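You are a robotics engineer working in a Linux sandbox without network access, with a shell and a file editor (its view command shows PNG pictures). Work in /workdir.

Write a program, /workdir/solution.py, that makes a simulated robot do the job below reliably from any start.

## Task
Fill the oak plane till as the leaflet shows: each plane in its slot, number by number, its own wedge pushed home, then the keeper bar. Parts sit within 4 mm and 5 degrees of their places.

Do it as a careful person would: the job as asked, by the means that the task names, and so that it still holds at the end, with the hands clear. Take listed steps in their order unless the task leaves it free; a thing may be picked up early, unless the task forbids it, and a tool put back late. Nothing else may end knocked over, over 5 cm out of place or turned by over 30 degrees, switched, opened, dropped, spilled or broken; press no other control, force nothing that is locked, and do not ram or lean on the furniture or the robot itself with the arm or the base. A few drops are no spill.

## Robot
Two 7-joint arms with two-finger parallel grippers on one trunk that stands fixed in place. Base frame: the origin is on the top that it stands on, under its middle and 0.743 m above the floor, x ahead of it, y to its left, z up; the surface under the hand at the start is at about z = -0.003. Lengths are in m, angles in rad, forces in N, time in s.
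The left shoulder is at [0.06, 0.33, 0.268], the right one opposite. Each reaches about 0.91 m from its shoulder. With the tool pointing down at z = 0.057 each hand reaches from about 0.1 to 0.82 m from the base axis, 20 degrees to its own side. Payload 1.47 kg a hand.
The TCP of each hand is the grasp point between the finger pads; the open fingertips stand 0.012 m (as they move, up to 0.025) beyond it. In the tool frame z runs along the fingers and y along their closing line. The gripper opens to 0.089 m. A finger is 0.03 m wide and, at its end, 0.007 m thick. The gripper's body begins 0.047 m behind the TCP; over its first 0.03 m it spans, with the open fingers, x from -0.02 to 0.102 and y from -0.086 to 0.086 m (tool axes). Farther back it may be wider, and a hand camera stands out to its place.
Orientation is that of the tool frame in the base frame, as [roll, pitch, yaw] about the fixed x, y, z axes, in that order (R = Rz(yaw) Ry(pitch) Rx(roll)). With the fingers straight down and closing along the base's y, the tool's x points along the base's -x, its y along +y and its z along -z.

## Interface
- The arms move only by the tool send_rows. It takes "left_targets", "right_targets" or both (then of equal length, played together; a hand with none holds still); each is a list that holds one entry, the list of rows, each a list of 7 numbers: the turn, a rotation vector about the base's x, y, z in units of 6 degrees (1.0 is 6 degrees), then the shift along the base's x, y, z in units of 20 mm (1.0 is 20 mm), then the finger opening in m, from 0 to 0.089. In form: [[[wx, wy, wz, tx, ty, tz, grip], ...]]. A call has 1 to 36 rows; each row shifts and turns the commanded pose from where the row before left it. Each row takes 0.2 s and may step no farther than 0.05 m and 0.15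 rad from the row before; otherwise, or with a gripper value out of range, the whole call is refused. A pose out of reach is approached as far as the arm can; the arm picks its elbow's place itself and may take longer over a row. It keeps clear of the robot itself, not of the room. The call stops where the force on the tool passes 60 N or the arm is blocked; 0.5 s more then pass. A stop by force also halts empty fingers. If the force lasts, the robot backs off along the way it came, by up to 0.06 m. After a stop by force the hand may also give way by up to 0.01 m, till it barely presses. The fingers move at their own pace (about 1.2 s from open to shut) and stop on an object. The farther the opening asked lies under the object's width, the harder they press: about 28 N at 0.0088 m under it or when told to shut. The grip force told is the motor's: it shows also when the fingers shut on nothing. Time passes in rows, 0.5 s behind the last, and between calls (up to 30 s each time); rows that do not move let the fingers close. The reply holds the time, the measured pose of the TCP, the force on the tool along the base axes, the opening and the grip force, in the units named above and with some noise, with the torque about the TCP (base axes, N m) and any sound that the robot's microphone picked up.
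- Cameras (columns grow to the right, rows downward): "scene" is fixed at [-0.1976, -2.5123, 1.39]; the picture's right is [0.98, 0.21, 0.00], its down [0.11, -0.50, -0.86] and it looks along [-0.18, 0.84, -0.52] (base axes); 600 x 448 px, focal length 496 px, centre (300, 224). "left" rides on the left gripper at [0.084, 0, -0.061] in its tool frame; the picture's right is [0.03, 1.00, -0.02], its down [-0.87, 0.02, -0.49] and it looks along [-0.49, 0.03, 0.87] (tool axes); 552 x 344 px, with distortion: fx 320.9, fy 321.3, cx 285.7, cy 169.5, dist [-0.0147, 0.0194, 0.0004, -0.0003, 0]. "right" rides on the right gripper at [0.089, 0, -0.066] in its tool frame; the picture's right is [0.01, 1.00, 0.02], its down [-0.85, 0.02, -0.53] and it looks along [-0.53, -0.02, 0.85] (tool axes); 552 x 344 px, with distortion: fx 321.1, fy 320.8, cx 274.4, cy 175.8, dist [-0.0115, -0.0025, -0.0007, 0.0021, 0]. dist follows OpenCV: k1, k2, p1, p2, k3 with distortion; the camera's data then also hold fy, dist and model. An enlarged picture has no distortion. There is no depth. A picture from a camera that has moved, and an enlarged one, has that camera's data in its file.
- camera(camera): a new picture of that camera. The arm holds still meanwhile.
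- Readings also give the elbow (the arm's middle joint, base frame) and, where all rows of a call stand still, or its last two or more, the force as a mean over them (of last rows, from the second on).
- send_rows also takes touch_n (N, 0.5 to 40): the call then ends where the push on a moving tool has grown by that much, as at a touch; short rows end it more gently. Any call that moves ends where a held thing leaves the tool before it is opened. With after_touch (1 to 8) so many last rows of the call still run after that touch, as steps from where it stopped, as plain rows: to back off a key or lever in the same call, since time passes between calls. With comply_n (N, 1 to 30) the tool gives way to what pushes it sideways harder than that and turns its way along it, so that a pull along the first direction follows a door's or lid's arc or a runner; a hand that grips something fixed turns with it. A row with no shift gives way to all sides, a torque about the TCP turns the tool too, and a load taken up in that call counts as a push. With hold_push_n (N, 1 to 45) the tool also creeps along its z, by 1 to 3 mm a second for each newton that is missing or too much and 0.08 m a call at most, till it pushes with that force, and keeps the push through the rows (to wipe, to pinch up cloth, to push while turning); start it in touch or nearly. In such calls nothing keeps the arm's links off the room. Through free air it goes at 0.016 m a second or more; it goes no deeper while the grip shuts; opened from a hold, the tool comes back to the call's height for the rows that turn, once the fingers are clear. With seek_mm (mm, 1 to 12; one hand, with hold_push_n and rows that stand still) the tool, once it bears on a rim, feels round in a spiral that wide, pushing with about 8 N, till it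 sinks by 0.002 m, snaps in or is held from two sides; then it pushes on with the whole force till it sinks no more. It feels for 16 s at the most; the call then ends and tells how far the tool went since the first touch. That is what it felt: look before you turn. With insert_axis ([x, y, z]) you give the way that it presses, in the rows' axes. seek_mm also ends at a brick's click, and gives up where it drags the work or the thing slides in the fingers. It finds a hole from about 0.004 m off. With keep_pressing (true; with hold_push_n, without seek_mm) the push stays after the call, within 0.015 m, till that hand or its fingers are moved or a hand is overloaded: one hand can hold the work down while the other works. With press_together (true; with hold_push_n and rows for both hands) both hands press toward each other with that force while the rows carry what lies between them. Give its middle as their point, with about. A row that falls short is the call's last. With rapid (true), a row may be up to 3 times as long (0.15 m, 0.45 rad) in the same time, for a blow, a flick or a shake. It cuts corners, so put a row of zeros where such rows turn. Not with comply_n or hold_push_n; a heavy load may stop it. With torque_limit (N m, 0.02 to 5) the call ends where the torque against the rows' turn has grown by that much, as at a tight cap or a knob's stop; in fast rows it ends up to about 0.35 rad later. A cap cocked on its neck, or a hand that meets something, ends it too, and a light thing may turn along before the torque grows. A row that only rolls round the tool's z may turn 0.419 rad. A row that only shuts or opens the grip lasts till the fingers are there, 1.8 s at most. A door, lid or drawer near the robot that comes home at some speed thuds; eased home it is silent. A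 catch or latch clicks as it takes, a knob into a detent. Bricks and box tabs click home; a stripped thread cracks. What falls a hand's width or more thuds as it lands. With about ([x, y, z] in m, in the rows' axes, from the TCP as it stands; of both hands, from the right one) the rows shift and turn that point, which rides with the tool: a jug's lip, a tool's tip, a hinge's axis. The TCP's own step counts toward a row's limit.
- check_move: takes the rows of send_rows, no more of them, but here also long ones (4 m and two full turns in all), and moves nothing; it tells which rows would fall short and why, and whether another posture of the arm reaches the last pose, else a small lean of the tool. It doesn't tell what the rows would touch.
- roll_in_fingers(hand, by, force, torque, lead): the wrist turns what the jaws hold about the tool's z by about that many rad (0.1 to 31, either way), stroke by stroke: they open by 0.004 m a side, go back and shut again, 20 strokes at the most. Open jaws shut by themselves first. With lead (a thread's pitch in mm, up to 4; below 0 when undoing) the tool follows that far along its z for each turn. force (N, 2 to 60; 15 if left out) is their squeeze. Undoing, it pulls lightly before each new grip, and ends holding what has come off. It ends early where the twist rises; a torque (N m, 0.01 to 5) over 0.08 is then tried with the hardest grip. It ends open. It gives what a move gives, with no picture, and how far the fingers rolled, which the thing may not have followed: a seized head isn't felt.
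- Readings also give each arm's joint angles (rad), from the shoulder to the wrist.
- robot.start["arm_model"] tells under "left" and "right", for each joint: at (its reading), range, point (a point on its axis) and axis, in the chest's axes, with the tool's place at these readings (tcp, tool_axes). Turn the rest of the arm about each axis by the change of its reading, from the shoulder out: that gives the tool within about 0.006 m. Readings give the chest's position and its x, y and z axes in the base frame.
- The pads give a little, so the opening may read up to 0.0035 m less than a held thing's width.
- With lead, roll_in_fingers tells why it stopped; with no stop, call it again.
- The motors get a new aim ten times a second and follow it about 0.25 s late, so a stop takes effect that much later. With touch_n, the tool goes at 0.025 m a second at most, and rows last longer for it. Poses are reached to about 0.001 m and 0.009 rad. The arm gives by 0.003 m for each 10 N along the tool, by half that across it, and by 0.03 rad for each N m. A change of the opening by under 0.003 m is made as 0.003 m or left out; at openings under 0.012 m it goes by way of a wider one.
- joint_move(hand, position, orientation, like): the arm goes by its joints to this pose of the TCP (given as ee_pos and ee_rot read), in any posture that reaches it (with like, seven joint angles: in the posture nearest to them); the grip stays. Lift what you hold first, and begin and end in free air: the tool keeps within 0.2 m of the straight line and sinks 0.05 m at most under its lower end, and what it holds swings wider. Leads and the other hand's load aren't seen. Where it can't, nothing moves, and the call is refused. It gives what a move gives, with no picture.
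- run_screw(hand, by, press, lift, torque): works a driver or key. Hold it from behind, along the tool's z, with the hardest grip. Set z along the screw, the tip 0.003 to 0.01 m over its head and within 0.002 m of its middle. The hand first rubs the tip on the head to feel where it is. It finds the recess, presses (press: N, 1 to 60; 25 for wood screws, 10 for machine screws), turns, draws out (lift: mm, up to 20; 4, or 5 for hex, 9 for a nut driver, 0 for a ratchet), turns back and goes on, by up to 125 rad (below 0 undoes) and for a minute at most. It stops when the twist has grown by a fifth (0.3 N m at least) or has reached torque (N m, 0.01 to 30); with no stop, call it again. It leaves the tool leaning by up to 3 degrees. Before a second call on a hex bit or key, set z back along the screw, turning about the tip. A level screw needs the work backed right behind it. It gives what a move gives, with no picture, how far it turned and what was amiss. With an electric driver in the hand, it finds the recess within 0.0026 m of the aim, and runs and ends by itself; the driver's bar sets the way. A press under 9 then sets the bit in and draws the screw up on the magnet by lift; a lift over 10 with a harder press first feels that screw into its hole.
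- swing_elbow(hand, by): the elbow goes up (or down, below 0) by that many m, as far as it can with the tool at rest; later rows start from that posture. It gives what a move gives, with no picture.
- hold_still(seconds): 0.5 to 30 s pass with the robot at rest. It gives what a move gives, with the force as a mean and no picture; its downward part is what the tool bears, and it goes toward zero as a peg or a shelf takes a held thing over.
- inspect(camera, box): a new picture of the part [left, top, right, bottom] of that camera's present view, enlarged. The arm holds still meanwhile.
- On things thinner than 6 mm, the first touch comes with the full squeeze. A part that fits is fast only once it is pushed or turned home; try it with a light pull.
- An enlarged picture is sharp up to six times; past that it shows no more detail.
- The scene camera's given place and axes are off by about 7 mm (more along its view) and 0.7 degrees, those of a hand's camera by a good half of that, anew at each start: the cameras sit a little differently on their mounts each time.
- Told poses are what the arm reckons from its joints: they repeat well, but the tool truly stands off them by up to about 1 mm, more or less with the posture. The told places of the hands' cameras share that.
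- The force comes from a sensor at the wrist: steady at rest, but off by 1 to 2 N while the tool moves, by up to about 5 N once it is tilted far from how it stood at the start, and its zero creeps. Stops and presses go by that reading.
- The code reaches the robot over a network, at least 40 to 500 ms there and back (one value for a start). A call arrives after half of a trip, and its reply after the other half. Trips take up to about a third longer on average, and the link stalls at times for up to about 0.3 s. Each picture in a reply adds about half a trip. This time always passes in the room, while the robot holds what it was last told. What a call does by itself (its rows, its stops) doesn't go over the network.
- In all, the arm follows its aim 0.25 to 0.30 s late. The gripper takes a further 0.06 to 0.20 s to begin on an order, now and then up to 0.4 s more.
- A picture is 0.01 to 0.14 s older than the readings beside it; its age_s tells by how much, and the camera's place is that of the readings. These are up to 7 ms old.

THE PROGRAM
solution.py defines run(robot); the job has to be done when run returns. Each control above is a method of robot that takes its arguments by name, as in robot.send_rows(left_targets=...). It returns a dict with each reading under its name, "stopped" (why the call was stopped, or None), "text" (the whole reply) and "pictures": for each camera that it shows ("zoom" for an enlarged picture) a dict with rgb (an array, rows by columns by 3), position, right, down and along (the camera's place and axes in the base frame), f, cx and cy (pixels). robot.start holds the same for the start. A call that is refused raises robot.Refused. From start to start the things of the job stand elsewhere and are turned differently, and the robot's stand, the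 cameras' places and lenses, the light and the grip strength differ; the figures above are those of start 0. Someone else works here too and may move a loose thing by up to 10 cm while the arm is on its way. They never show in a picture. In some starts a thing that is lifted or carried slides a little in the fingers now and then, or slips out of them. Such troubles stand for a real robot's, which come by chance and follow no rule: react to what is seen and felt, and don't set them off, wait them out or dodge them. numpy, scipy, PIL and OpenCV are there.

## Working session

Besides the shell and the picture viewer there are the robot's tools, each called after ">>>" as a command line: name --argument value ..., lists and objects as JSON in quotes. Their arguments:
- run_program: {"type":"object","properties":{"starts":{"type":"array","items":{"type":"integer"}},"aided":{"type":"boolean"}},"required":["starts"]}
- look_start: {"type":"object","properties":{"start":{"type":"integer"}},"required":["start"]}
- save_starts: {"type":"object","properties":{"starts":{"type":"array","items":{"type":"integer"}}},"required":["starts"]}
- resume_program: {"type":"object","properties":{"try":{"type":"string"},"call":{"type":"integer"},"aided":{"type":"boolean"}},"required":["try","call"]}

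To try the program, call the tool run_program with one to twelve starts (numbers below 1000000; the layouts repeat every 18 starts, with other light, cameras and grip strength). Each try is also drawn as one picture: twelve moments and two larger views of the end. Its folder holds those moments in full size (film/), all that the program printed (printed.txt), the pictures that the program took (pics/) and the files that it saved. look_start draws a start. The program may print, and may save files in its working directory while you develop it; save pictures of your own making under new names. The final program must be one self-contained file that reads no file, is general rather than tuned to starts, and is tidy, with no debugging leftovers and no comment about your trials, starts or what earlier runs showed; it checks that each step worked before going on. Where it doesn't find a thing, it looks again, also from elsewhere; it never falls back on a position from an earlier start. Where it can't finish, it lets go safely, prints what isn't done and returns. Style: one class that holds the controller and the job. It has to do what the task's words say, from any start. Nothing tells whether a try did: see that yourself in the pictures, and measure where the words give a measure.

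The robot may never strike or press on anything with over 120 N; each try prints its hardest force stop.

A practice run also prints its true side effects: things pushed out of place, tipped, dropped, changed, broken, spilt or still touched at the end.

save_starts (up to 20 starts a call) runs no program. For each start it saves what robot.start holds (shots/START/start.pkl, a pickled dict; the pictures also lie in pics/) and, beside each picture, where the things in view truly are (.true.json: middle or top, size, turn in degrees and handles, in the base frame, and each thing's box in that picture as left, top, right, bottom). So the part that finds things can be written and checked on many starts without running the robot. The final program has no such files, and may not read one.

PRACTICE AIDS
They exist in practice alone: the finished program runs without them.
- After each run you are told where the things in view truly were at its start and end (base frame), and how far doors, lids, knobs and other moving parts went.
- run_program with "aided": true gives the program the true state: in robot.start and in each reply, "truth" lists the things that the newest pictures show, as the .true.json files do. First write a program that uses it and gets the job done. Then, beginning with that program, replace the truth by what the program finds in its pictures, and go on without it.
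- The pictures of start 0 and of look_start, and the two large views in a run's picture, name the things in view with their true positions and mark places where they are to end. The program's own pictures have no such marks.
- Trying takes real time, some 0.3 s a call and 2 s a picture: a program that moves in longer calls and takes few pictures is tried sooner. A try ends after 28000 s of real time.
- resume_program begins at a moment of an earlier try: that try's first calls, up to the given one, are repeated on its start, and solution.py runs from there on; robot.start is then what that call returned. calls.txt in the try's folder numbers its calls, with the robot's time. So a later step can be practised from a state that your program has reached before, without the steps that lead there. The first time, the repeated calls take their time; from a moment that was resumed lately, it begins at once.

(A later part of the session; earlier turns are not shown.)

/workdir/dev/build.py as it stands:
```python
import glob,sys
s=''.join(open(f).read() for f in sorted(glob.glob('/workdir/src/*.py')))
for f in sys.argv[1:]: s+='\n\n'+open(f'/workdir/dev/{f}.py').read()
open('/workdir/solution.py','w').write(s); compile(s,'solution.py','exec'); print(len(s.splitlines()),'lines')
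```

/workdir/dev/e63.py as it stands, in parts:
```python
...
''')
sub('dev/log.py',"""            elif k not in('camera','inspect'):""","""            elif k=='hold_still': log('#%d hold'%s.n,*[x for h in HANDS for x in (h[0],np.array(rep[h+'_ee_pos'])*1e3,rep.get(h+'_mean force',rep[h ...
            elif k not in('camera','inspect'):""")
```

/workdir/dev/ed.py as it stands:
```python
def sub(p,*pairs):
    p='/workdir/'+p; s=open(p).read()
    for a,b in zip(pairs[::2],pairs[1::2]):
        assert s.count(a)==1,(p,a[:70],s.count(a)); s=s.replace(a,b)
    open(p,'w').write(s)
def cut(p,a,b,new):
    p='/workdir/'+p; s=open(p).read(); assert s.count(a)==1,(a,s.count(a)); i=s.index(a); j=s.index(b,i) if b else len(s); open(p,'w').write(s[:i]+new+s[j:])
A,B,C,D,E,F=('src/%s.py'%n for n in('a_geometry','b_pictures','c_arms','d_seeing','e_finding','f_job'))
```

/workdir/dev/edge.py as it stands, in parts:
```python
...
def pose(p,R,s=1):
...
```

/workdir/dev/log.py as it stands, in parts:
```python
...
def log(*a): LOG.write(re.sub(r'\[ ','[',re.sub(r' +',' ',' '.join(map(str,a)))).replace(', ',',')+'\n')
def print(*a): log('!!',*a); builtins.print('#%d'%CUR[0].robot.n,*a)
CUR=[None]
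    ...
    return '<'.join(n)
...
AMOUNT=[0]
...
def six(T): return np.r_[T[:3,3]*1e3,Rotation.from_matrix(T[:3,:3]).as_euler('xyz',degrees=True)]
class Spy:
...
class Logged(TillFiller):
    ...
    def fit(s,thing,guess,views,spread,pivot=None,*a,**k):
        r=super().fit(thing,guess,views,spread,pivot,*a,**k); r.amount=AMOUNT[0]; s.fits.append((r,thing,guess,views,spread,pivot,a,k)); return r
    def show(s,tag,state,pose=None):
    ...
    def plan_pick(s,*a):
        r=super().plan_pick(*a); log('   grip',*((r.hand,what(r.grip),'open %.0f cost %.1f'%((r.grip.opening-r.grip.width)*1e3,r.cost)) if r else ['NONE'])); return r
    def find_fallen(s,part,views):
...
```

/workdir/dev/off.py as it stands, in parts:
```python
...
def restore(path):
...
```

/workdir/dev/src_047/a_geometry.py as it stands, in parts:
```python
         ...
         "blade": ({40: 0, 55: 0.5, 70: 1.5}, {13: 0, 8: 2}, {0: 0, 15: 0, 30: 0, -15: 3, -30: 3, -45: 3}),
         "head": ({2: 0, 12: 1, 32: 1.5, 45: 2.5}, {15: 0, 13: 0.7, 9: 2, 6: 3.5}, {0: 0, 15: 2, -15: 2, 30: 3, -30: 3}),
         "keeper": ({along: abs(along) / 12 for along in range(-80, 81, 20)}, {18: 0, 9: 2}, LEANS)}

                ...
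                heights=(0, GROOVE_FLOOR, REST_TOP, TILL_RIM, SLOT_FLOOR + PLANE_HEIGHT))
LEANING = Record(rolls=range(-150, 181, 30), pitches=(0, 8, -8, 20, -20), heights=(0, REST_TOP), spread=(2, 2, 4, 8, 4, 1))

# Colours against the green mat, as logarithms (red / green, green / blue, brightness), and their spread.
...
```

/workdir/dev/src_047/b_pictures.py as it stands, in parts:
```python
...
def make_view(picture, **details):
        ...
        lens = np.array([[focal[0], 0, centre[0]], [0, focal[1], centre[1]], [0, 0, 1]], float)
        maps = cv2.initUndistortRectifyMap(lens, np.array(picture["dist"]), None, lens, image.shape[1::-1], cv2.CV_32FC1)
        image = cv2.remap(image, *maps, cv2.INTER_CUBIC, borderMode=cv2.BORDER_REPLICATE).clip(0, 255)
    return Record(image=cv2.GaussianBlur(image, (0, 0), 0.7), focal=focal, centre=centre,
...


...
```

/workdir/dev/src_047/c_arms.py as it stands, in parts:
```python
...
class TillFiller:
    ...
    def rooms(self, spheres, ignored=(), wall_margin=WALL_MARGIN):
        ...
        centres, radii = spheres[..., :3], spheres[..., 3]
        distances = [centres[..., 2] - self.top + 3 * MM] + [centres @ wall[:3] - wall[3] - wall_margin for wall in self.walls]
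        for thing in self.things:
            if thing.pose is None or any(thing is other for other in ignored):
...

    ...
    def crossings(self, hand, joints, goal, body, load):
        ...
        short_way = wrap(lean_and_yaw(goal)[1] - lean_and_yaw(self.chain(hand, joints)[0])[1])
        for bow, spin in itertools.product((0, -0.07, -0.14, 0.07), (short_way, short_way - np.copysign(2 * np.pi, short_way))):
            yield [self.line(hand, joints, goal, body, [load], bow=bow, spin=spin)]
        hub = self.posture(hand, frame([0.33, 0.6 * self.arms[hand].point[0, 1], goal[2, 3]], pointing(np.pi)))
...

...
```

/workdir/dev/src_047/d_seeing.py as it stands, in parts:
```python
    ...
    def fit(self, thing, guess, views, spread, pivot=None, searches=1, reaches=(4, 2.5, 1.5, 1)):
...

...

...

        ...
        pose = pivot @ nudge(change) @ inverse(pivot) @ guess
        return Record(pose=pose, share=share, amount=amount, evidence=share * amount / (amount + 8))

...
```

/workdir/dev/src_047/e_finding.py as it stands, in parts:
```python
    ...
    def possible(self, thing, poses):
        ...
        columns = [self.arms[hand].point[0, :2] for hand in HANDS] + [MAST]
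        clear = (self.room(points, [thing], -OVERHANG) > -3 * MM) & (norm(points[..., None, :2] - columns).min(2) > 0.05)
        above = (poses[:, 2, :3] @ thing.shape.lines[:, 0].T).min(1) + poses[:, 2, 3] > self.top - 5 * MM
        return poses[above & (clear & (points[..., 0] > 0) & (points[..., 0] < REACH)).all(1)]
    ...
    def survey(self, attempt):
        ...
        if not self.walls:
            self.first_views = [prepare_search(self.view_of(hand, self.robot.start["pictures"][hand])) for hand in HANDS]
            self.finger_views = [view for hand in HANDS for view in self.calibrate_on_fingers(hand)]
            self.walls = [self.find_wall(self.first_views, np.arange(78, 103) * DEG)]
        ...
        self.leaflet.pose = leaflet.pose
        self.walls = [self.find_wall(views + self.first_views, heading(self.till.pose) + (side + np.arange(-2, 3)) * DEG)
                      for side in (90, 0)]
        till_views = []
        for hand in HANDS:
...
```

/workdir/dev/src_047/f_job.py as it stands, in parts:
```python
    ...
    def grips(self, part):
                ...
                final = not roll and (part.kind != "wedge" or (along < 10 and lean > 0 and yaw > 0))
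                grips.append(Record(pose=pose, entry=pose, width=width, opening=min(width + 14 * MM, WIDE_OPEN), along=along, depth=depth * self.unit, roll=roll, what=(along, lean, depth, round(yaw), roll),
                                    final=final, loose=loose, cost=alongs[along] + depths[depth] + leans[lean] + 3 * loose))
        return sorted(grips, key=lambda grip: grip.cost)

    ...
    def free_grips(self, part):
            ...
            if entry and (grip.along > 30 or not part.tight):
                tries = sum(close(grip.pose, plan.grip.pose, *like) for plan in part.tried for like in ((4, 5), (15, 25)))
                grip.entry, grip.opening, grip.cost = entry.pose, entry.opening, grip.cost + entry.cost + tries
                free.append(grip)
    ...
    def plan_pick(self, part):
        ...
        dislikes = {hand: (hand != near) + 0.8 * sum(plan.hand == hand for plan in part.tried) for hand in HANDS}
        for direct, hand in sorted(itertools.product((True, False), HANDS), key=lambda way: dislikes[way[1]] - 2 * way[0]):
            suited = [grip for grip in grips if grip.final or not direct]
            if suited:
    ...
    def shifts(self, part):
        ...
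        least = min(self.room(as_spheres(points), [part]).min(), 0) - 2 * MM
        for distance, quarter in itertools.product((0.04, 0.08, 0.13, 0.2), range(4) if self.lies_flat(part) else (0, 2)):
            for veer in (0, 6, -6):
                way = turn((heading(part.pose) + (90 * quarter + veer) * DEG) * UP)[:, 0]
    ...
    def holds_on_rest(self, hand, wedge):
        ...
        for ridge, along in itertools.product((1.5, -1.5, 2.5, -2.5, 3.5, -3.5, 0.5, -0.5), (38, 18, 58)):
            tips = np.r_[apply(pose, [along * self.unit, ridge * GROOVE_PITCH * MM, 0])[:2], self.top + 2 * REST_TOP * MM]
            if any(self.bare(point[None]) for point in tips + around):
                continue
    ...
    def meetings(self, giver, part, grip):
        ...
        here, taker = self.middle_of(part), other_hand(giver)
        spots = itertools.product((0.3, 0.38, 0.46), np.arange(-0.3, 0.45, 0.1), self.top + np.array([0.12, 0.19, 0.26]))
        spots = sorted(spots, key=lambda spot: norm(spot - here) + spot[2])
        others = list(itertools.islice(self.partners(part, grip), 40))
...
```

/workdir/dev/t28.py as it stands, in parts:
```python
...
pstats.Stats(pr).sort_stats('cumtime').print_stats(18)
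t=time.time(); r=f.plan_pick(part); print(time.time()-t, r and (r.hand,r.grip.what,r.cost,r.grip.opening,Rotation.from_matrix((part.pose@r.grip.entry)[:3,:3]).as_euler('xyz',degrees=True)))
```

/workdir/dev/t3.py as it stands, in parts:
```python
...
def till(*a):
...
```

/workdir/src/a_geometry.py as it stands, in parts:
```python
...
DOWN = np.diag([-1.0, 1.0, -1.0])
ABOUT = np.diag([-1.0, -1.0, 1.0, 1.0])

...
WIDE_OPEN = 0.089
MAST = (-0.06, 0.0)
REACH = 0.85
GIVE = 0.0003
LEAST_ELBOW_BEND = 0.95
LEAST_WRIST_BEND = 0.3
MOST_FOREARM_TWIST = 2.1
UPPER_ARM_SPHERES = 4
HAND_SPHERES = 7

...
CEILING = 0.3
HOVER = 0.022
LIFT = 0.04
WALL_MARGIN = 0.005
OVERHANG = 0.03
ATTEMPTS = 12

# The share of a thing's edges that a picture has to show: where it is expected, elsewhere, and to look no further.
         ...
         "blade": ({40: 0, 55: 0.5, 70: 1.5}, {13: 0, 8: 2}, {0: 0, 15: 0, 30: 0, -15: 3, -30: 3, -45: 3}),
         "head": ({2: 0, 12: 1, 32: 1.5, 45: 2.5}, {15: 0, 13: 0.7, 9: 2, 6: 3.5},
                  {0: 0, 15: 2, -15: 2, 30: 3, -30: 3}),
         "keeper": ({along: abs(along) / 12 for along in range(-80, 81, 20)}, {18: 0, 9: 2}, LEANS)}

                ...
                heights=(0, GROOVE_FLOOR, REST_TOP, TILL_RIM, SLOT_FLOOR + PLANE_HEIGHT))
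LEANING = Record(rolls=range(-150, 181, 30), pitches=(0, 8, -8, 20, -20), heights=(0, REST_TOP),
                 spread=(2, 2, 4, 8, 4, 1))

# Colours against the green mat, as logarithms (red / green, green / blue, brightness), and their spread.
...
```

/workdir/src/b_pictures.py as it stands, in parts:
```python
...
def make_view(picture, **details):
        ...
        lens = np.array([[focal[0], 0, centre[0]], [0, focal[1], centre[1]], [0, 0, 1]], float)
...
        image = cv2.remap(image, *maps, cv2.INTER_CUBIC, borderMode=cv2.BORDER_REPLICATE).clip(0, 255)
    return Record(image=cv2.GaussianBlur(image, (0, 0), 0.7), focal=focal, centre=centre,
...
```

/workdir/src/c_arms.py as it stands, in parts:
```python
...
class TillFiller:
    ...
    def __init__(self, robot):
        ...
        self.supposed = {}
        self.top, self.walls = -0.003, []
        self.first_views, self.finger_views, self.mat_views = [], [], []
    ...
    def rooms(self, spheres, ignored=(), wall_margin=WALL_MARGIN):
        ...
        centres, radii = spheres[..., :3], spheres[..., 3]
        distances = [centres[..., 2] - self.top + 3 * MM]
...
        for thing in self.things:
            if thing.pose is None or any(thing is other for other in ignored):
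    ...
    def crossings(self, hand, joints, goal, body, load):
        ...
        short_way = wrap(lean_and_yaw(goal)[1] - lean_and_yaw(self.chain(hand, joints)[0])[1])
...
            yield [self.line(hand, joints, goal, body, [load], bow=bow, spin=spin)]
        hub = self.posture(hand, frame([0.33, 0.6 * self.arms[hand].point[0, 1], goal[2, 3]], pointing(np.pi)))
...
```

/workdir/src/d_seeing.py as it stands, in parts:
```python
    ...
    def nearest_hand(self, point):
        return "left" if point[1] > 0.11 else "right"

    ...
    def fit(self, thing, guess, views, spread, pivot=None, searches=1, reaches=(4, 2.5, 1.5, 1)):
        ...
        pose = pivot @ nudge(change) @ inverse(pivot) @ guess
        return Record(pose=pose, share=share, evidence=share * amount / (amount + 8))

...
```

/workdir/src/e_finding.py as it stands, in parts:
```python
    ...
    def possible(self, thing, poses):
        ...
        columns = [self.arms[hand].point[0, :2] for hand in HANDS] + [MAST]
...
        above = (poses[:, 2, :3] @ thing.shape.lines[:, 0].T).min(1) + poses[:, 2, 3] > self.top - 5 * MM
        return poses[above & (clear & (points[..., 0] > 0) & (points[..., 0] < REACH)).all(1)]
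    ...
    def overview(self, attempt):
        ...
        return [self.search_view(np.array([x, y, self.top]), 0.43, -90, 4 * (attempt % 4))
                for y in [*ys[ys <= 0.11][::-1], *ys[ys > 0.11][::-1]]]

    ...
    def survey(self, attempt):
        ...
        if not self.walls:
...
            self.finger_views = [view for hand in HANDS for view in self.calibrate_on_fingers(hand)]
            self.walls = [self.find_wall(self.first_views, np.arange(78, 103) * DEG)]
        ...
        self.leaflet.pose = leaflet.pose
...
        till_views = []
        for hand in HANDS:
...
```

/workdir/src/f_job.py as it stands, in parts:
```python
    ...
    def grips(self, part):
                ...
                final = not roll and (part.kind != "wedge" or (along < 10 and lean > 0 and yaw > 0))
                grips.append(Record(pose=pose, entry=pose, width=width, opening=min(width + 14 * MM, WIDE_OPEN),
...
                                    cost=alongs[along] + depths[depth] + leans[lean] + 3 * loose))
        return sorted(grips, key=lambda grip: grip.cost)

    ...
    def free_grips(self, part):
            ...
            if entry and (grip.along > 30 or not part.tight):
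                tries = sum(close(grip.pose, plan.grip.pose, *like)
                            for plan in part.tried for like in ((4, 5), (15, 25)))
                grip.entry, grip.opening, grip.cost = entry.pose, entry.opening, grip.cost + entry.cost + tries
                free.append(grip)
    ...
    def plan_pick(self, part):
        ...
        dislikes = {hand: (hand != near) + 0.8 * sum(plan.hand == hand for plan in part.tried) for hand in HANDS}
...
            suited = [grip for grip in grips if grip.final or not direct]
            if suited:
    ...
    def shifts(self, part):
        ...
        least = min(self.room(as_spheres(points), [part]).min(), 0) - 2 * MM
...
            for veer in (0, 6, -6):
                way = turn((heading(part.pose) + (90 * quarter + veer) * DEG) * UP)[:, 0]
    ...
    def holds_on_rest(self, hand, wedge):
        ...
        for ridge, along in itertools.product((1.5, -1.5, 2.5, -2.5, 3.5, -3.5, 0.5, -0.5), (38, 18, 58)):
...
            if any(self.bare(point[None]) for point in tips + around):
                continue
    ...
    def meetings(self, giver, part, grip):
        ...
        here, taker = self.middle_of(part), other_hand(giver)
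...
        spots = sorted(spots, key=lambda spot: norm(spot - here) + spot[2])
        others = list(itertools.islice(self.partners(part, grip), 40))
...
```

```bash
cd /workdir && diff -rq src dev/src_047; cd dev && python3 - <<'EOF'
from ed import *
sub(A,
'''         "head": ({2: 0, 12: 1, 32: 1.5, 45: 2.5}, {15: 0, 13: 0.7, 9: 2, 6: 3.5}, {0: 0, 15: 2, -15: 2, 30: 3, -30: 3}),
''','''         "head": ({2: 0, 12: 1, 32: 1.5, 45: 2.5}, {15: 0, 13: 0.7, 9: 2, 6: 3.5},
                  {0: 0, 15: 2, -15: 2, 30: 3, -30: 3}),
''',
'''LEANING = Record(rolls=range(-150, 181, 30), pitches=(0, 8, -8, 20, -20), heights=(0, REST_TOP), spread=(2, 2, 4, 8, 4, 1))
''','''LEANING = Record(rolls=range(-150, 181, 30), pitches=(0, 8, -8, 20, -20), heights=(0, REST_TOP),
                 spread=(2, 2, 4, 8, 4, 1))
''',
'''ABOUT = np.diag([-1.0, -1.0, 1.0, 1.0])
WIDE_OPEN = 0.089
MAST = (-0.06, 0.0)
REACH = 0.85
CEILING = 0.3
LEAST_ELBOW_BEND = 0.95
LEAST_WRIST_BEND = 0.3
MOST_FOREARM_TWIST = 2.1
HOVER = 0.022
LIFT = 0.04
GIVE = 0.0003
WALL_MARGIN = 0.005
OVERHANG = 0.03
UPPER_ARM_SPHERES = 4
HAND_SPHERES = 7
ATTEMPTS = 12
''','''ABOUT = np.diag([-1.0, -1.0, 1.0, 1.0])

# The robot, in m and rad; GIVE is how far an arm yields to one newton.
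WIDE_OPEN = 0.089
MAST = (-0.06, 0.0)
REACH = 0.85
GIVE = 0.0003
LEAST_ELBOW_BEND = 0.95
LEAST_WRIST_BEND = 0.3
MOST_FOREARM_TWIST = 2.1
UPPER_ARM_SPHERES = 4
HAND_SPHERES = 7

# Heights and margins of moves (m), how far a part may jut out beyond the mat (m), and tries for each step.
CEILING = 0.3
HOVER = 0.022
LIFT = 0.04
WALL_MARGIN = 0.005
OVERHANG = 0.03
ATTEMPTS = 12
''')
sub(B,
'''        maps = cv2.initUndistortRectifyMap(lens, np.array(picture["dist"]), None, lens, image.shape[1::-1], cv2.CV_32FC1)
''','''        size = image.shape[1::-1]
        maps = cv2.initUndistortRectifyMap(lens, np.array(picture["dist"]), None, lens, size, cv2.CV_32FC1)
''')
sub(C,
'''        distances = [centres[..., 2] - self.top + 3 * MM] + [centres @ wall[:3] - wall[3] - wall_margin for wall in self.walls]
''','''        distances = [centres[..., 2] - self.top + 3 * MM]
        distances += [centres @ wall[:3] - wall[3] - wall_margin for wall in self.walls]
''',
'''        for bow, spin in itertools.product((0, -0.07, -0.14, 0.07), (short_way, short_way - np.copysign(2 * np.pi, short_way))):
''','''        long_way = short_way - np.copysign(2 * np.pi, short_way)
        for bow, spin in itertools.product((0, -0.07, -0.14, 0.07), (short_way, long_way)):
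''')
sub(D,'''Record(pose=pose, share=share, amount=amount, evidence''','''Record(pose=pose, share=share, evidence''')
sub(E,
'''        clear = (self.room(points, [thing], -OVERHANG) > -3 * MM) & (norm(points[..., None, :2] - columns).min(2) > 0.05)
''','''        clear = self.room(points, [thing], -OVERHANG) > -3 * MM
        clear &= norm(points[..., None, :2] - columns).min(2) > 0.05
''',
'''            self.first_views = [prepare_search(self.view_of(hand, self.robot.start["pictures"][hand])) for hand in HANDS]
''','''            pictures = self.robot.start["pictures"]
            self.first_views = [prepare_search(self.view_of(hand, pictures[hand])) for hand in HANDS]
''',
'''        self.walls = [self.find_wall(views + self.first_views, heading(self.till.pose) + (side + np.arange(-2, 3)) * DEG)
                      for side in (90, 0)]
''','''        bearings = heading(self.till.pose) + np.arange(-2, 3) * DEG
        self.walls = [self.find_wall(views + self.first_views, bearings + side * DEG) for side in (90, 0)]
''')
sub(F,
'''                grips.append(Record(pose=pose, entry=pose, width=width, opening=min(width + 14 * MM, WIDE_OPEN), along=along, depth=depth * self.unit, roll=roll, what=(along, lean, depth, round(yaw), roll),
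                                    final=final, loose=loose, cost=alongs[along] + depths[depth] + leans[lean] + 3 * loose))
''','''                grips.append(Record(pose=pose, entry=pose, width=width, opening=min(width + 14 * MM, WIDE_OPEN),
                                    along=along, depth=depth * self.unit, roll=roll, final=final, loose=loose,
                                    cost=alongs[along] + depths[depth] + leans[lean] + 3 * loose))
''',
'''                tries = sum(close(grip.pose, plan.grip.pose, *like) for plan in part.tried for like in ((4, 5), (15, 25)))
''','''                tries = sum(close(grip.pose, plan.grip.pose, *like)
                            for plan in part.tried for like in ((4, 5), (15, 25)))
''',
'''        for direct, hand in sorted(itertools.product((True, False), HANDS), key=lambda way: dislikes[way[1]] - 2 * way[0]):
''','''        ways = sorted(itertools.product((True, False), HANDS), key=lambda way: dislikes[way[1]] - 2 * way[0])
        for direct, hand in ways:
''',
'''        for distance, quarter in itertools.product((0.04, 0.08, 0.13, 0.2), range(4) if self.lies_flat(part) else (0, 2)):
''','''        quarters = range(4) if self.lies_flat(part) else (0, 2)
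        for distance, quarter in itertools.product((0.04, 0.08, 0.13, 0.2), quarters):
''',
'''            tips = np.r_[apply(pose, [along * self.unit, ridge * GROOVE_PITCH * MM, 0])[:2], self.top + 2 * REST_TOP * MM]
''','''            tips = apply(pose, [along * self.unit, ridge * GROOVE_PITCH * MM, 0])
            tips[2] = self.top + 2 * REST_TOP * MM
''',
'''        spots = itertools.product((0.3, 0.38, 0.46), np.arange(-0.3, 0.45, 0.1), self.top + np.array([0.12, 0.19, 0.26]))
''','''        heights = self.top + np.array([0.12, 0.19, 0.26])
        spots = itertools.product((0.3, 0.38, 0.46), np.arange(-0.3, 0.45, 0.1), heights)
''')
sub('dev/log.py',
"def six(T):","def what(g):\n    R=turn([-g.roll*DEG,0,0])@g.pose[:3,:3]; return (g.along,round(np.degrees(np.arctan2(R[0,2],-R[2,2]))),round(g.depth*1e3),3*int(R[1,1]<0),g.roll)\n_support=support\nAMOUNT=[0]\ndef support(*a,**k):\n    r=_support(*a,**k); AMOUNT[0]=r[1]; return r\ndef six(T):",
"r.grip.what","what(r.grip)",
"r=super().fit(thing,guess,views,spread,pivot,*a,**k); s.fits","r=super().fit(thing,guess,views,spread,pivot,*a,**k); r.amount=AMOUNT[0]; s.fits")
EOF
cd /workdir && awk 'length>120 {print FILENAME":"FNR}' src/*.py; python3 dev/build.py; cat dev/t41.py | cut -c1-240; sed -n 1,12p dev/off.py | cut -c1-200; grep -ln "amount" dev/*.py
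```

```text
2162 lines
"""whole job with the fake robot on all layouts"""
from off import *
def one(st):
    V=offline(st)[1]; f=world(st); out=[]; t0=time.time()
    f.mat_views=[prepare_search(v) for n,v in V.items() if re.fullmatch('[lr][0-9]',n)]
    f.shoot=f.faces_back=f.measure=f.measure_in_hand=lambda *a,**k:None
    def close_on(h,pt,g): out.append('%s%s:%s%s'%(pt.colour[:2],pt.kind[0],h[0],','.join(map(str,g.what[:3])))+(' c%.0f'%g.cost if g.cost>1.4 else '')); f.robot.width=g.width; return TillFiller.close_on(f,h,pt,g)
    def sd(h): out.append('SETDOWN'); TillFiller.set_down(f,h)
    f.close_on=close_on; f.set_down=sd
    try:
        for h in HANDS:
            for yaw,tilt in ((-90,-10),(-90,25),(90,15)): f.look_at(h,f.till.pose[:3,3],.42,yaw,tilt)
        for p in f.parts:
            h=f.fetch(p); f.watch(other_hand(h),p); f.glide(h,f.place_like(p,f.pose_of(p))@inverse(p.in_hand)); f.let_go(h); p.done=True
        f.stand_clear(0)
    except RuntimeError as e: out.append('FAIL '+str(e))
    return '%d %.0fs '%(st,time.time()-t0)+' '.join(out)
import re
print(*pmap(one,[int(a) for a in sys.argv[1:]] or range(18)),sep='\n')
import sys,glob,os,pickle,time,json
os.environ['OMP_NUM_THREADS']='1';os.environ['OPENBLAS_NUM_THREADS']='1'
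exec(''.join(open(f).read() for f in sorted(glob.glob('/workdir/src/*.py'))))
cv2.setNumThreads(1)
np.set_printoptions(precision=2,suppress=True,linewidth=200)
def loadview(f):
    d=pickle.load(open(f,'rb')); c=d['pic']
    focal=np.array([c['f'],c.get('fy',c['f'])],np.float32);centre=np.array([c['cx'],c['cy']],np.float32)-.5
    K=np.array([[focal[0],0,centre[0]],[0,focal[1],centre[1]],[0,0,1.]]); im=c['rgb'].astype(np.float32)
    if 'dist' in c:
        m=cv2.initUndistortRectifyMap(K,np.array(c['dist']),None,K,im.shape[1::-1],cv2.CV_32FC1); im=cv2.remap(im,*m,cv2.INTER_CUBIC,borderMode=cv2.BORDER_REPLICATE).clip(0,255)
    told=frame(c['position'],Rotation.from_matrix(np.array([c['right'],c['down'],c['along']]).T).as_matrix())
dev/e32.py
dev/e50.py
dev/e65.py
dev/log.py
dev/t43.py
dev/t45.py
```

```bash
cd /workdir/dev && python3 - <<'EOF'
from ed import *
sub(A,'''# Heights and margins of moves (m)''','''# The told height of the top, before it is measured, and the y beyond which a place is the left hand's.
TOLD_TOP = -0.003
DIVIDE = 0.11

# Heights and margins of moves (m)''')
sub(C,"self.top, self.walls = -0.003, []","self.top, self.walls = TOLD_TOP, []")
sub(D,'point[1] > 0.11','point[1] > DIVIDE')
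sub(E,'[*ys[ys <= 0.11][::-1], *ys[ys > 0.11][::-1]]','[*ys[ys <= DIVIDE][::-1], *ys[ys > DIVIDE][::-1]]')
w="def what(g):\n    R=turn([-g.roll*DEG,0,0])@g.pose[:3,:3]; return (g.along,round(np.degrees(np.arctan2(R[0,2],-R[2,2]))),round(g.depth*1e3),3*int(R[1,1]<0),g.roll)\n"
open('off.py','a').write('\n'+w)
sub('dev/t41.py','g.what','what(g)'); sub('dev/t31.py','g.what','what(g)')
EOF
cat see.py | cut -c1-220; grep -n "^def " off.py | cut -c1-160
```

```text
"""see.py out cols scale pkl... : draws logged fits / views"""
from off import *
L=[]
for p in sys.argv[4:]:
    f,V,d,by=restore(p); placed=[]
    for v in V:
        if 'result' in d: placed.append((v,by[d['thing']].shape,inverse(f.camera_of(v))@d['result'],f.screens(v,by[d['thing']])))
        else:
            placed.append((v,f.keeper.shape,frame([9,9,9]),[]))
            placed+=[(v,t.shape,inverse(f.camera_of(v))@f.pose_of(t),f.screens(v,t)) for t in f.things if t.pose is not None]
    for im in draw(placed):
        im=np.ascontiguousarray(cv2.resize(im,None,fx=float(sys.argv[3]),fy=float(sys.argv[3]),interpolation=cv2.INTER_AREA)); cv2.putText(im,p.split('/')[-2][:3]+' '+os.path.basename(p)[:-4],(3,12),0,.4,(0,255,255)); L.
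save(L,sys.argv[1],int(sys.argv[2]))
6:def loadview(f):
14:def draw(placed,name=None,cols=3,sc=1):
22:def save(L,name,cols=3):
25:def truth(T):
39:def offline(st):
44:def pmap(fn,items):
47:def calibrated(st):
65:def world(st):
69:def unpack_views(d):
75:def restore(path):
83:def load(p,mats=True):
95:def what(g):
```

```bash
cd /workdir/dev && grep -c "DIVIDE" ../src/*.py && cat > t50.py <<'EOF'
"""rectified leaflets from logged runs"""
from off import *
L=[]
for run in sorted(glob.glob('../runs/043_*')+glob.glob('../runs/047_*')):
    f,_,_,_=restore(sorted(glob.glob(run+'/s0*.pkl'))[0])
    V=[]
    for p in sorted(glob.glob(run+'/o0*.pkl'))[:1]+sorted(glob.glob(run+'/v0*wedge.pkl'))[1:2]: V+=restore(p)[1]
    u,w=np.meshgrid(np.linspace(210,-210,420),np.linspace(1,0,297))
    P=apply(f.leaflet.pose,np.dstack([135*w,u,265*w])*MM); n=f.leaflet.pose[:3,:3]@np.array([-265,0,135])/297
    out=np.zeros((297,420,3)); best=np.zeros((297,420))
    for v in V:
        C=f.camera_of(v); loc=apply(inverse(C),P)
        seen=unobstructed(v,loc.reshape(-1,3),[(finger_solids(o),inverse(C)@t) for t,o in v.fingers]).reshape(297,420)
        d=C[:3,3]-P; q=seen*(d@n)/norm(d)**3
        m=q>best; out[m]=sample(v.image,project(v,loc))[m]; best=np.maximum(best,q)
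    im=np.ascontiguousarray((out*230/np.percentile(out,97)).clip(0,255).astype(np.uint8)); cv2.putText(im,run[-7:],(3,290),0,.5,(0,0,255)); L.append(im)
G=np.vstack([np.hstack(L[i:i+3]) for i in range(0,12,3)]); cv2.imwrite('leaflets.png',G[...,::-1])
EOF
python3 t50.py && (timeout 560 python3 t41.py | cut -c1-230)
```

```text
../src/a_geometry.py:1
../src/b_pictures.py:0
../src/c_arms.py:0
../src/d_seeing.py:1
../src/e_finding.py:1
../src/f_job.py:0
0 20s blp:l0,0,23 orp:l0,0,18 c2 crp:l-12,0,18 c2 rep:l0,0,23 brp:l0,0,23 blw:r4,30,13 orw:l4,10,13 crw:r4,40,13 c5 rew:l4,10,13 brw:l4,20,13 oak:r0,-15,18
1 13s blp:l24,0,23 orp:l0,0,23 crp:l0,0,23 rep:l0,0,23 brp:l12,0,23 blw:r4,50,12 c3 orw:l4,10,12 crw:l4,30,12 rew:l4,10,12 brw:r4,50,12 oak:r0,15,17 c4
2 13s blp:l0,0,22 orp:l0,0,17 crp:l0,0,17 rep:l0,0,17 brp:l0,0,17 blw:r4,20,12 orw:r4,50,12 crw:r4,-10,12 SETDOWN crw:r4,40,12 rew:l4,10,12 brw:r4,10,12 oak:r0,0,17 c4
3 20s blp:l0,0,26 orp:l0,0,14 c3 crp:l0,0,26 rep:l0,0,26 brp:l0,0,26 blw:l4,10,14 orw:l4,30,14 c2 crw:r4,20,14 rew:l4,10,14 brw:l4,20,14 oak:r0,-30,19 c4
4 15s blp:l0,0,23 orp:l0,0,23 crp:l0,0,23 rep:l0,0,23 brp:l0,0,23 blw:l4,50,13 orw:r4,30,13 crw:r4,40,13 rew:r4,30,13 brw:r4,50,13 oak:r0,0,17 c4
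5 26s blp:l0,0,26 orp:l0,0,26 crp:l12,0,19 c3 rep:l0,0,26 brp:l0,0,26 blw:r4,-10,14 SETDOWN blw:r4,50,14 orw:r4,10,14 c5 crw:l4,40,14 c4 rew:l4,10,14 brw:l4,10,14 oak:r0,0,19 c4
6 38s blp:l0,0,17 c3 orp:l0,-15,23 crp:l0,0,23 rep:r0,0,23 brp:l0,15,23 blw:r4,-20,13 SETDOWN blw:r4,50,13 orw:r4,-30,13 SETDOWN orw:r4,50,13 crw:r4,-10,13 SETDOWN crw:r4,50,13 rew:r4,-20,13 SETDOWN rew:r4,50,13 brw:r4,-20,13 SETD
7 29s blp:l-24,0,23 orp:l0,0,23 crp:l0,0,23 rep:l0,0,23 brp:l0,0,23 blw:l4,10,13 orw:r4,40,13 c4 crw:r4,50,13 c4 rew:l4,10,13 brw:l4,20,13 oak:r60,0,17 c5
8 23s blp:l12,0,24 c2 orp:l0,0,24 crp:l36,0,24 c2 rep:l0,0,24 brp:l0,0,24 blw:r4,-20,13 SETDOWN blw:r4,50,13 orw:l4,20,13 crw:r4,-20,13 SETDOWN crw:r4,50,13 rew:r4,-10,13 SETDOWN rew:r4,50,13 brw:r4,20,13 c4 oak:r0,15,18 c4
9 28s blp:l0,0,18 orp:l12,-15,18 crp:l0,0,24 rep:l0,0,24 brp:l0,0,24 blw:r4,-10,13 SETDOWN blw:r4,50,13 orw:l4,30,13 crw:r4,-10,13 SETDOWN crw:r4,50,13 rew:r4,-10,13 SETDOWN rew:r4,50,13 brw:l4,10,13 oak:r0,-15,18 c4
10 20s blp:l0,0,6 c6 orp:l-24,-15,17 c2 crp:l0,0,17 rep:l24,0,17 c2 brp:l0,0,17 blw:l4,10,12 orw:l4,40,12 crw:r4,50,12 c4 rew:l4,20,12 brw:l4,20,12 oak:r0,0,17 c4
11 32s blp:l-36,0,26 c2 orp:l0,0,19 c2 crp:l0,0,26 rep:l0,-15,26 brp:l24,0,26 blw:r4,-10,14 SETDOWN blw:r4,50,14 orw:l4,10,14 crw:r4,-10,14 SETDOWN crw:r4,50,14 rew:r4,-10,14 SETDOWN rew:r4,50,14 brw:r4,10,14 oak:r0,-15,19 c4
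12 31s blp:l12,0,25 orp:l0,0,25 crp:l0,0,25 rep:l12,0,19 c3 brp:l0,0,25 blw:l4,20,13 orw:r4,50,13 crw:r4,50,13 rew:l4,10,13 brw:r4,30,13 oak:r0,-15,19 c4
13 32s blp:l0,0,6 c7 orp:l0,0,26 crp:l0,0,26 rep:l0,0,26 brp:l0,0,26 blw:r4,-10,14 SETDOWN blw:r4,50,14 orw:r4,-10,14 SETDOWN orw:r4,50,14 crw:r4,40,14 c5 rew:r4,-10,14 SETDOWN rew:r4,40,14 brw:r4,-10,14 SETDOWN brw:r4,40,14 oak:r
14 29s blp:l12,0,23 orp:l0,0,23 crp:l0,0,23 rep:l0,0,23 brp:l0,-15,23 blw:r4,50,13 c4 orw:r4,50,13 crw:r4,50,13 rew:r4,0,13 SETDOWN rew:r4,50,13 brw:r4,40,13 oak:r0,0,17 c4
15 33s blp:l0,0,25 orp:l0,0,25 crp:l0,0,25 rep:l0,-15,25 brp:l0,0,25 blw:r4,-10,14 SETDOWN blw:r4,40,14 orw:l4,10,14 crw:r4,50,14 c4 rew:r4,-10,14 SETDOWN rew:r4,50,14 brw:l4,10,14 oak:r0,0,19 c4
16 24s blp:l0,0,25 orp:l12,0,14 c3 crp:l0,0,25 rep:l0,0,25 brp:l0,15,25 blw:l4,50,14 orw:l4,40,14 crw:l4,50,14 rew:r4,50,14 brw:r4,50,14 oak:r-20,0,19 c2
17 30s blp:l0,0,19 c3 orp:l0,0,25 crp:l0,0,25 rep:l0,0,19 c2 brp:l0,0,25 blw:r4,50,13 orw:l4,10,13 crw:r4,-20,13 SETDOWN crw:r4,50,13 rew:r4,-20,13 SETDOWN rew:r4,50,13 brw:r4,-10,13 SETDOWN brw:r4,50,13 oak:r20,0,19 c6
```

View /workdir/dev/leaflets.png

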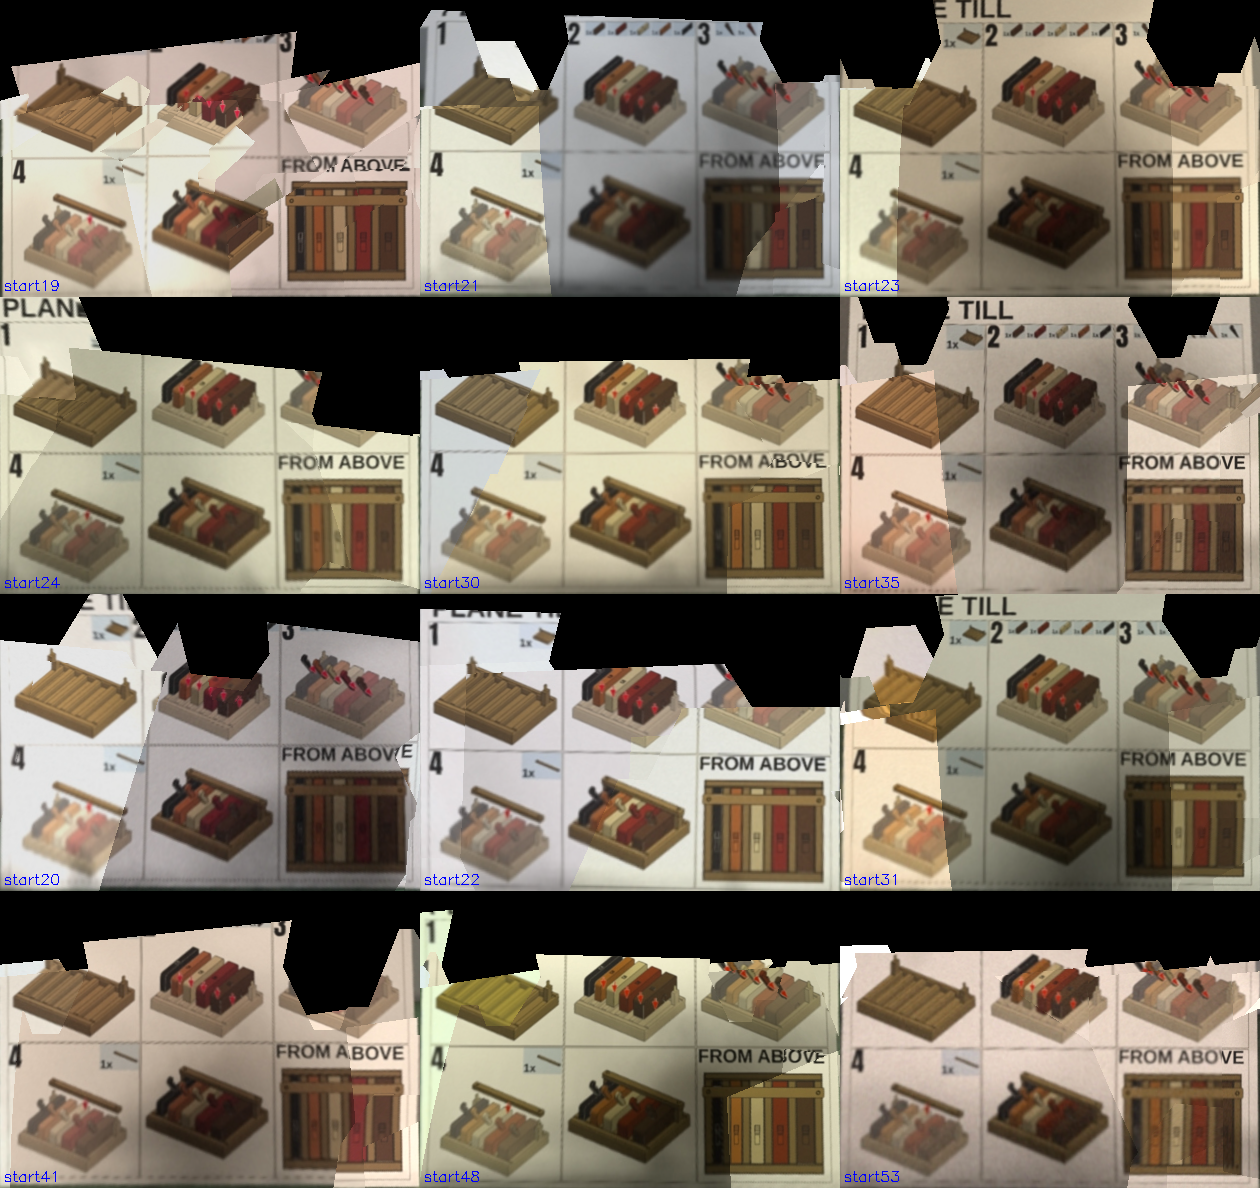

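```bash
cd /workdir && python3 dev/build.py && grep -nE "open\(|pickle|imwrite|print\(|truth|import " solution.py && md5sum solution.py && cp solution.py dev/final_048.py
```

```text
2166 lines
7:import itertools
8:from contextlib import contextmanager, suppress
9:from functools import partial
10:from types import SimpleNamespace as Record
12:import cv2
13:import numpy as np
14:from scipy.spatial.transform import Rotation
2129:                print(f"Trouble: {trouble}.")
2162:        print("Not in place: " + ", ".join(names) + "." if names else "The till is filled.")
52ff2c5a78d30617e3c3a15c8e0f4015  solution.py
```

>>> run_program --starts '[25,26,27,28,29,36]'

```text
start 25: the program ran to its end; ended at 682 s after 384 calls; force stops 0; side effects: none; picture: runs/048_start25/film.png
truly, at the start (base frame, m): black plane middle [0.403, 0.266, 0.023], turned 176.0 degrees; black wedge middle [0.333, -0.236, 0.009], turned -170.0 degrees; orange plane middle [0.454, 0.608, 0.023], turned -175.0 degrees; orange wedge middle [0.477, -0.113, 0.001], turned -125.0 degrees; cream plane middle [0.293, 0.498, 0.023], turned -11.0 degrees; cream wedge middle [0.455, -0.237, 0.001], turned -107.0 degrees; red plane middle [0.404, 0.351, 0.023], turned 3.0 degrees; red wedge middle [0.326, -0.197, 0.009], turned -170.0 degrees; brown plane middle [0.412, 0.421, 0.023], turned -180.0 degrees; brown wedge middle [0.319, -0.157, 0.009], turned -170.0 degrees; keeper bar middle [0.306, -0.373, -0.003], turned 17.0 degrees; leaflet middle [0.63, 0.008, 0.123], turned -91.0 degrees; oak plane till middle [0.35, 0.086, 0.044], turned -90.0 degrees; wedge rest middle [0.323, -0.197, -0.003], turned -80.0 degrees
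truly, at the end (base frame, m): black plane middle [0.354, 0.19, 0.043], turned -180.0 degrees; black wedge middle [0.343, 0.19, 0.08], turned -180.0 degrees; orange plane middle [0.354, 0.149, 0.043], turned 180.0 degrees; orange wedge middle [0.343, 0.149, 0.08], turned 180.0 degrees; cream plane middle [0.354, 0.101, 0.043], turned 180.0 degrees; cream wedge middle [0.343, 0.101, 0.08], turned -180.0 degrees; red plane middle [0.354, 0.048, 0.043], turned 180.0 degrees; red wedge middle [0.343, 0.048, 0.08], turned 179.0 degrees; brown plane middle [0.354, -0.009, 0.043], turned -180.0 degrees; brown wedge middle [0.343, -0.009, 0.08], turned 180.0 degrees; keeper bar middle [0.42, 0.086, 0.084], turned 90.0 degrees
Trouble: the red plane slipped out of the left hand.
The till is filled.

start 26: the program ran to its end; ended at 690 s after 406 calls; force stops 0; side effects: none; picture: runs/048_start26/film.png
truly, at the start (base frame, m): black plane middle [0.261, 0.422, 0.031], turned 179.0 degrees; black wedge middle [0.276, -0.294, 0.017], turned 178.0 degrees; orange plane middle [0.235, 0.514, 0.031], turned -17.0 degrees; orange wedge middle [0.282, -0.164, 0.017], turned 178.0 degrees; cream plane middle [0.265, 0.276, 0.031], turned -162.0 degrees; cream wedge middle [0.275, -0.337, 0.017], turned 178.0 degrees; red plane middle [0.353, 0.355, 0.031], turned 169.0 degrees; red wedge middle [0.278, -0.251, 0.017], turned 178.0 degrees; brown plane middle [0.365, 0.228, 0.031], turned -175.0 degrees; brown wedge middle [0.495, -0.221, 0.009], turned 74.0 degrees; keeper bar middle [0.258, -0.429, 0.004], turned 162.0 degrees; leaflet middle [0.599, 0.113, 0.13], turned -85.0 degrees; oak plane till middle [0.324, 0.02, 0.053], turned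 -89.0 degrees
truly, at the end (base frame, m): black plane middle [0.325, 0.127, 0.052], turned -179.0 degrees; black wedge middle [0.314, 0.127, 0.09], turned -179.0 degrees; orange plane middle [0.326, 0.084, 0.052], turned -179.0 degrees; orange wedge middle [0.314, 0.084, 0.09], turned -179.0 degrees; cream plane middle [0.327, 0.035, 0.052], turned -179.0 degrees; cream wedge middle [0.315, 0.035, 0.09], turned -179.0 degrees; red plane middle [0.329, -0.019, 0.052], turned -179.0 degrees; red wedge middle [0.318, -0.019, 0.09], turned -179.0 degrees; brown plane middle [0.329, -0.077, 0.052], turned -179.0 degrees; brown wedge middle [0.318, -0.077, 0.09], turned -180.0 degrees; keeper bar middle [0.394, 0.022, 0.094], turned -89.0 degrees
The till is filled.

start 27: the program ran to its end; ended at 793 s after 410 calls; force stops 0; side effects: none; picture: runs/048_start27/film.png
truly, at the start (base frame, m): black plane middle [0.312, 0.333, 0.025], turned -175.0 degrees; black wedge middle [0.3, -0.285, 0.012], turned 178.0 degrees; orange plane middle [0.179, 0.209, 0.025], turned -172.0 degrees; orange wedge middle [0.305, -0.163, 0.012], turned 178.0 degrees; cream plane middle [0.375, 0.294, 0.025], turned 11.0 degrees; cream wedge middle [0.298, -0.325, 0.012], turned 178.0 degrees; red plane middle [0.51, 0.477, 0.025], turned -2.0 degrees; red wedge middle [0.301, -0.244, 0.012], turned 178.0 degrees; brown plane middle [0.443, 0.398, 0.025], turned -178.0 degrees; brown wedge middle [0.303, -0.204, 0.012], turned 178.0 degrees; keeper bar middle [0.236, -0.453, -0.001], turned 26.0 degrees; leaflet middle [0.6, 0.098, 0.124], turned -98.0 degrees; oak plane till middle [0.329, 0.022, 0.047], turned -90.0 degrees; wedge rest middle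 [0.299, -0.244, -0.001], turned -92.0 degrees
truly, at the end (base frame, m): black plane middle [0.334, 0.129, 0.046], turned 180.0 degrees; black wedge middle [0.322, 0.129, 0.084], turned 180.0 degrees; orange plane middle [0.332, 0.086, 0.046], turned 180.0 degrees; orange wedge middle [0.321, 0.086, 0.084], turned 179.0 degrees; cream plane middle [0.333, 0.036, 0.046], turned 180.0 degrees; cream wedge middle [0.322, 0.036, 0.084], turned 180.0 degrees; red plane middle [0.332, -0.016, 0.046], turned 180.0 degrees; red wedge middle [0.321, -0.016, 0.084], turned 180.0 degrees; brown plane middle [0.332, -0.076, 0.046], turned 180.0 degrees; brown wedge middle [0.321, -0.076, 0.084], turned 179.0 degrees; keeper bar middle [0.399, 0.022, 0.087], turned -90.0 degrees
truly, parts that move: flat brown box inner wall turns from 90 (shut) to 0 (open) degrees: -0 at the start, -0 to -0 on the way, -0 at the end
The till is filled.

start 28: the program ran to its end; ended at 784 s after 390 calls; force stops 0; side effects: none; picture: runs/048_start28/film.png
truly, at the start (base frame, m): black plane middle [0.322, 0.33, 0.03], turned -180.0 degrees; black wedge middle [0.354, -0.294, 0.018], turned 179.0 degrees; orange plane middle [0.167, 0.499, 0.03], turned -65.0 degrees; orange wedge middle [0.356, -0.176, 0.018], turned 179.0 degrees; cream plane middle [0.271, 0.193, 0.03], turned -174.0 degrees; cream wedge middle [0.497, -0.208, 0.009], turned -80.0 degrees; red plane middle [0.273, 0.371, 0.03], turned -179.0 degrees; red wedge middle [0.355, -0.255, 0.018], turned 179.0 degrees; brown plane middle [0.392, 0.254, 0.03], turned 176.0 degrees; brown wedge middle [0.356, -0.215, 0.018], turned 179.0 degrees; keeper bar middle [0.519, -0.456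, 0.005], turned 34.0 degrees; oak plane till middle [0.362, 0.005, 0.05], turned -84.0 degrees; leaflet middle [0.629, -0.034, 0.131], turned -87.0 degrees; wedge rest middle [0.353, -0.255, 0.006], turned -91.0 degrees
truly, at the end (base frame, m): black plane middle [0.355, 0.105, 0.049], turned -173.0 degrees; black wedge middle [0.344, 0.103, 0.085], turned -173.0 degrees; orange plane middle [0.359, 0.064, 0.049], turned -173.0 degrees; orange wedge middle [0.349, 0.063, 0.085], turned -173.0 degrees; cream plane middle [0.365, 0.018, 0.049], turned -174.0 degrees; cream wedge middle [0.354, 0.017, 0.085], turned -174.0 degrees; red plane middle [0.37, -0.031, 0.049], turned -173.0 degrees; red wedge middle [0.36, -0.033, 0.085], turned -174.0 degrees; brown plane middle [0.376, -0.085, 0.049], turned -173.0 degrees; brown wedge middle [0.366, -0.087, 0.085], turned -173.0 degrees; keeper bar middle [0.428, 0.012, 0.088], turned 96.0 degrees
Trouble: the fingers didn't get round the brown plane.
Trouble: the left arm didn't get there: it fell short.
The till is filled.

start 29: the program ran to its end; ended at 1164 s after 546 calls; force stops 0; side effects: none; picture: runs/048_start29/film.png
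truly, at the start (base frame, m): black plane middle [0.358, 0.244, 0.031], turned 1.0 degrees; black wedge middle [0.305, -0.288, 0.015], turned -168.0 degrees; orange plane middle [0.36, 0.362, 0.031], turned 0.0 degrees; orange wedge middle [0.278, -0.161, 0.015], turned -168.0 degrees; cream plane middle [0.239, 0.524, 0.031], turned -2.0 degrees; cream wedge middle [0.315, -0.33, 0.015], turned -168.0 degrees; red plane middle [0.243, 0.411, 0.031], turned -173.0 degrees; red wedge middle [0.296, -0.246, 0.015], turned -168.0 degrees; brown plane middle [0.275, 0.305, 0.031], turned -180.0 degrees; brown wedge middle [0.416, -0.233, 0.007], turned 110.0 degrees; keeper bar middle [0.382, -0.453, 0.002], turned -18.0 degrees; leaflet middle [0.583, 0.061, 0.127], turned -87.0 degrees; oak plane till middle [0.287, 0.046, 0.054], turned -87.0 degrees
truly, at the end (base frame, m): black plane middle [0.284, 0.16, 0.053], turned -177.0 degrees; black wedge middle [0.272, 0.159, 0.094], turned -177.0 degrees; orange plane middle [0.288, 0.113, 0.053], turned -177.0 degrees; orange wedge middle [0.275, 0.113, 0.094], turned -177.0 degrees; cream plane middle [0.29, 0.061, 0.053], turned -177.0 degrees; cream wedge middle [0.278, 0.061, 0.094], turned -177.0 degrees; red plane middle [0.292, 0.004, 0.053], turned -177.0 degrees; red wedge middle [0.28, 0.004, 0.094], turned -177.0 degrees; brown plane middle [0.295, -0.058, 0.053], turned -177.0 degrees; brown wedge middle [0.283, -0.058, 0.094], turned -177.0 degrees; keeper bar middle [0.363, 0.049, 0.098], turned -87.0 degrees
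truly, parts that move: flat brown box inner wall turns from 90 (shut) to 0 (open) degrees: -0 at the start, -0 to -0 on the way, -0 at the end; flat brown box left front ear turns from 90 (shut) to 0 (open) degrees: -0 at the start, -0 to -0 on the way, -0 at the end
Trouble: the orange plane slipped out of the left hand.
Trouble: the fingers didn't get round the brown wedge.
Trouble: the fingers didn't get round the cream wedge.
Trouble: the cream wedge slipped out of the right hand.
Trouble: the fingers didn't get round the oak keeper.
Trouble: the oak keeper slipped out of the right hand.
The till is filled.

start 36: the program ran to its end; ended at 713 s after 374 calls; force stops 0; side effects: none; picture: runs/048_start36/film.png
truly, at the start (base frame, m): black plane middle [0.351, 0.301, 0.03], turned 174.0 degrees; black wedge middle [0.312, -0.105, 0.016], turned -171.0 degrees; orange plane middle [0.35, 0.249, 0.03], turned -179.0 degrees; orange wedge middle [0.332, -0.238, 0.016], turned -171.0 degrees; cream plane middle [0.28, 0.379, 0.03], turned -8.0 degrees; cream wedge middle [0.522, -0.169, 0.008], turned 102.0 degrees; red plane middle [0.25, 0.546, 0.03], turned 176.0 degrees; red wedge middle [0.326, -0.194, 0.016], turned -171.0 degrees; brown plane middle [0.277, 0.437, 0.03], turned -4.0 degrees; brown wedge middle [0.319, -0.15, 0.016], turned -171.0 degrees; keeper bar middle [0.292, -0.364, 0.003], turned 21.0 degrees; leaflet middle [0.61, 0.17, 0.129], turned -78.0 degrees; oak plane till middle [0.351, 0.079, 0.051], turned -88.0 degrees; wedge rest middle [0.323, -0.194, 0.004], turned -81.0 degrees
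truly, at the end (base frame, m): black plane middle [0.352, 0.184, 0.05], turned -178.0 degrees; black wedge middle [0.341, 0.184, 0.088], turned -178.0 degrees; orange plane middle [0.352, 0.141, 0.05], turned -178.0 degrees; orange wedge middle [0.341, 0.141, 0.088], turned -178.0 degrees; cream plane middle [0.354, 0.094, 0.05], turned -178.0 degrees; cream wedge middle [0.342, 0.094, 0.088], turned -178.0 degrees; red plane middle [0.356, 0.041, 0.05], turned -178.0 degrees; red wedge middle [0.345, 0.041, 0.088], turned -179.0 degrees; brown plane middle [0.357, -0.018, 0.05], turned -178.0 degrees; brown wedge middle [0.346, -0.018, 0.088], turned -178.0 degrees; keeper bar middle [0.42, 0.081, 0.091], turned -88.0 degrees
The till is filled.
```

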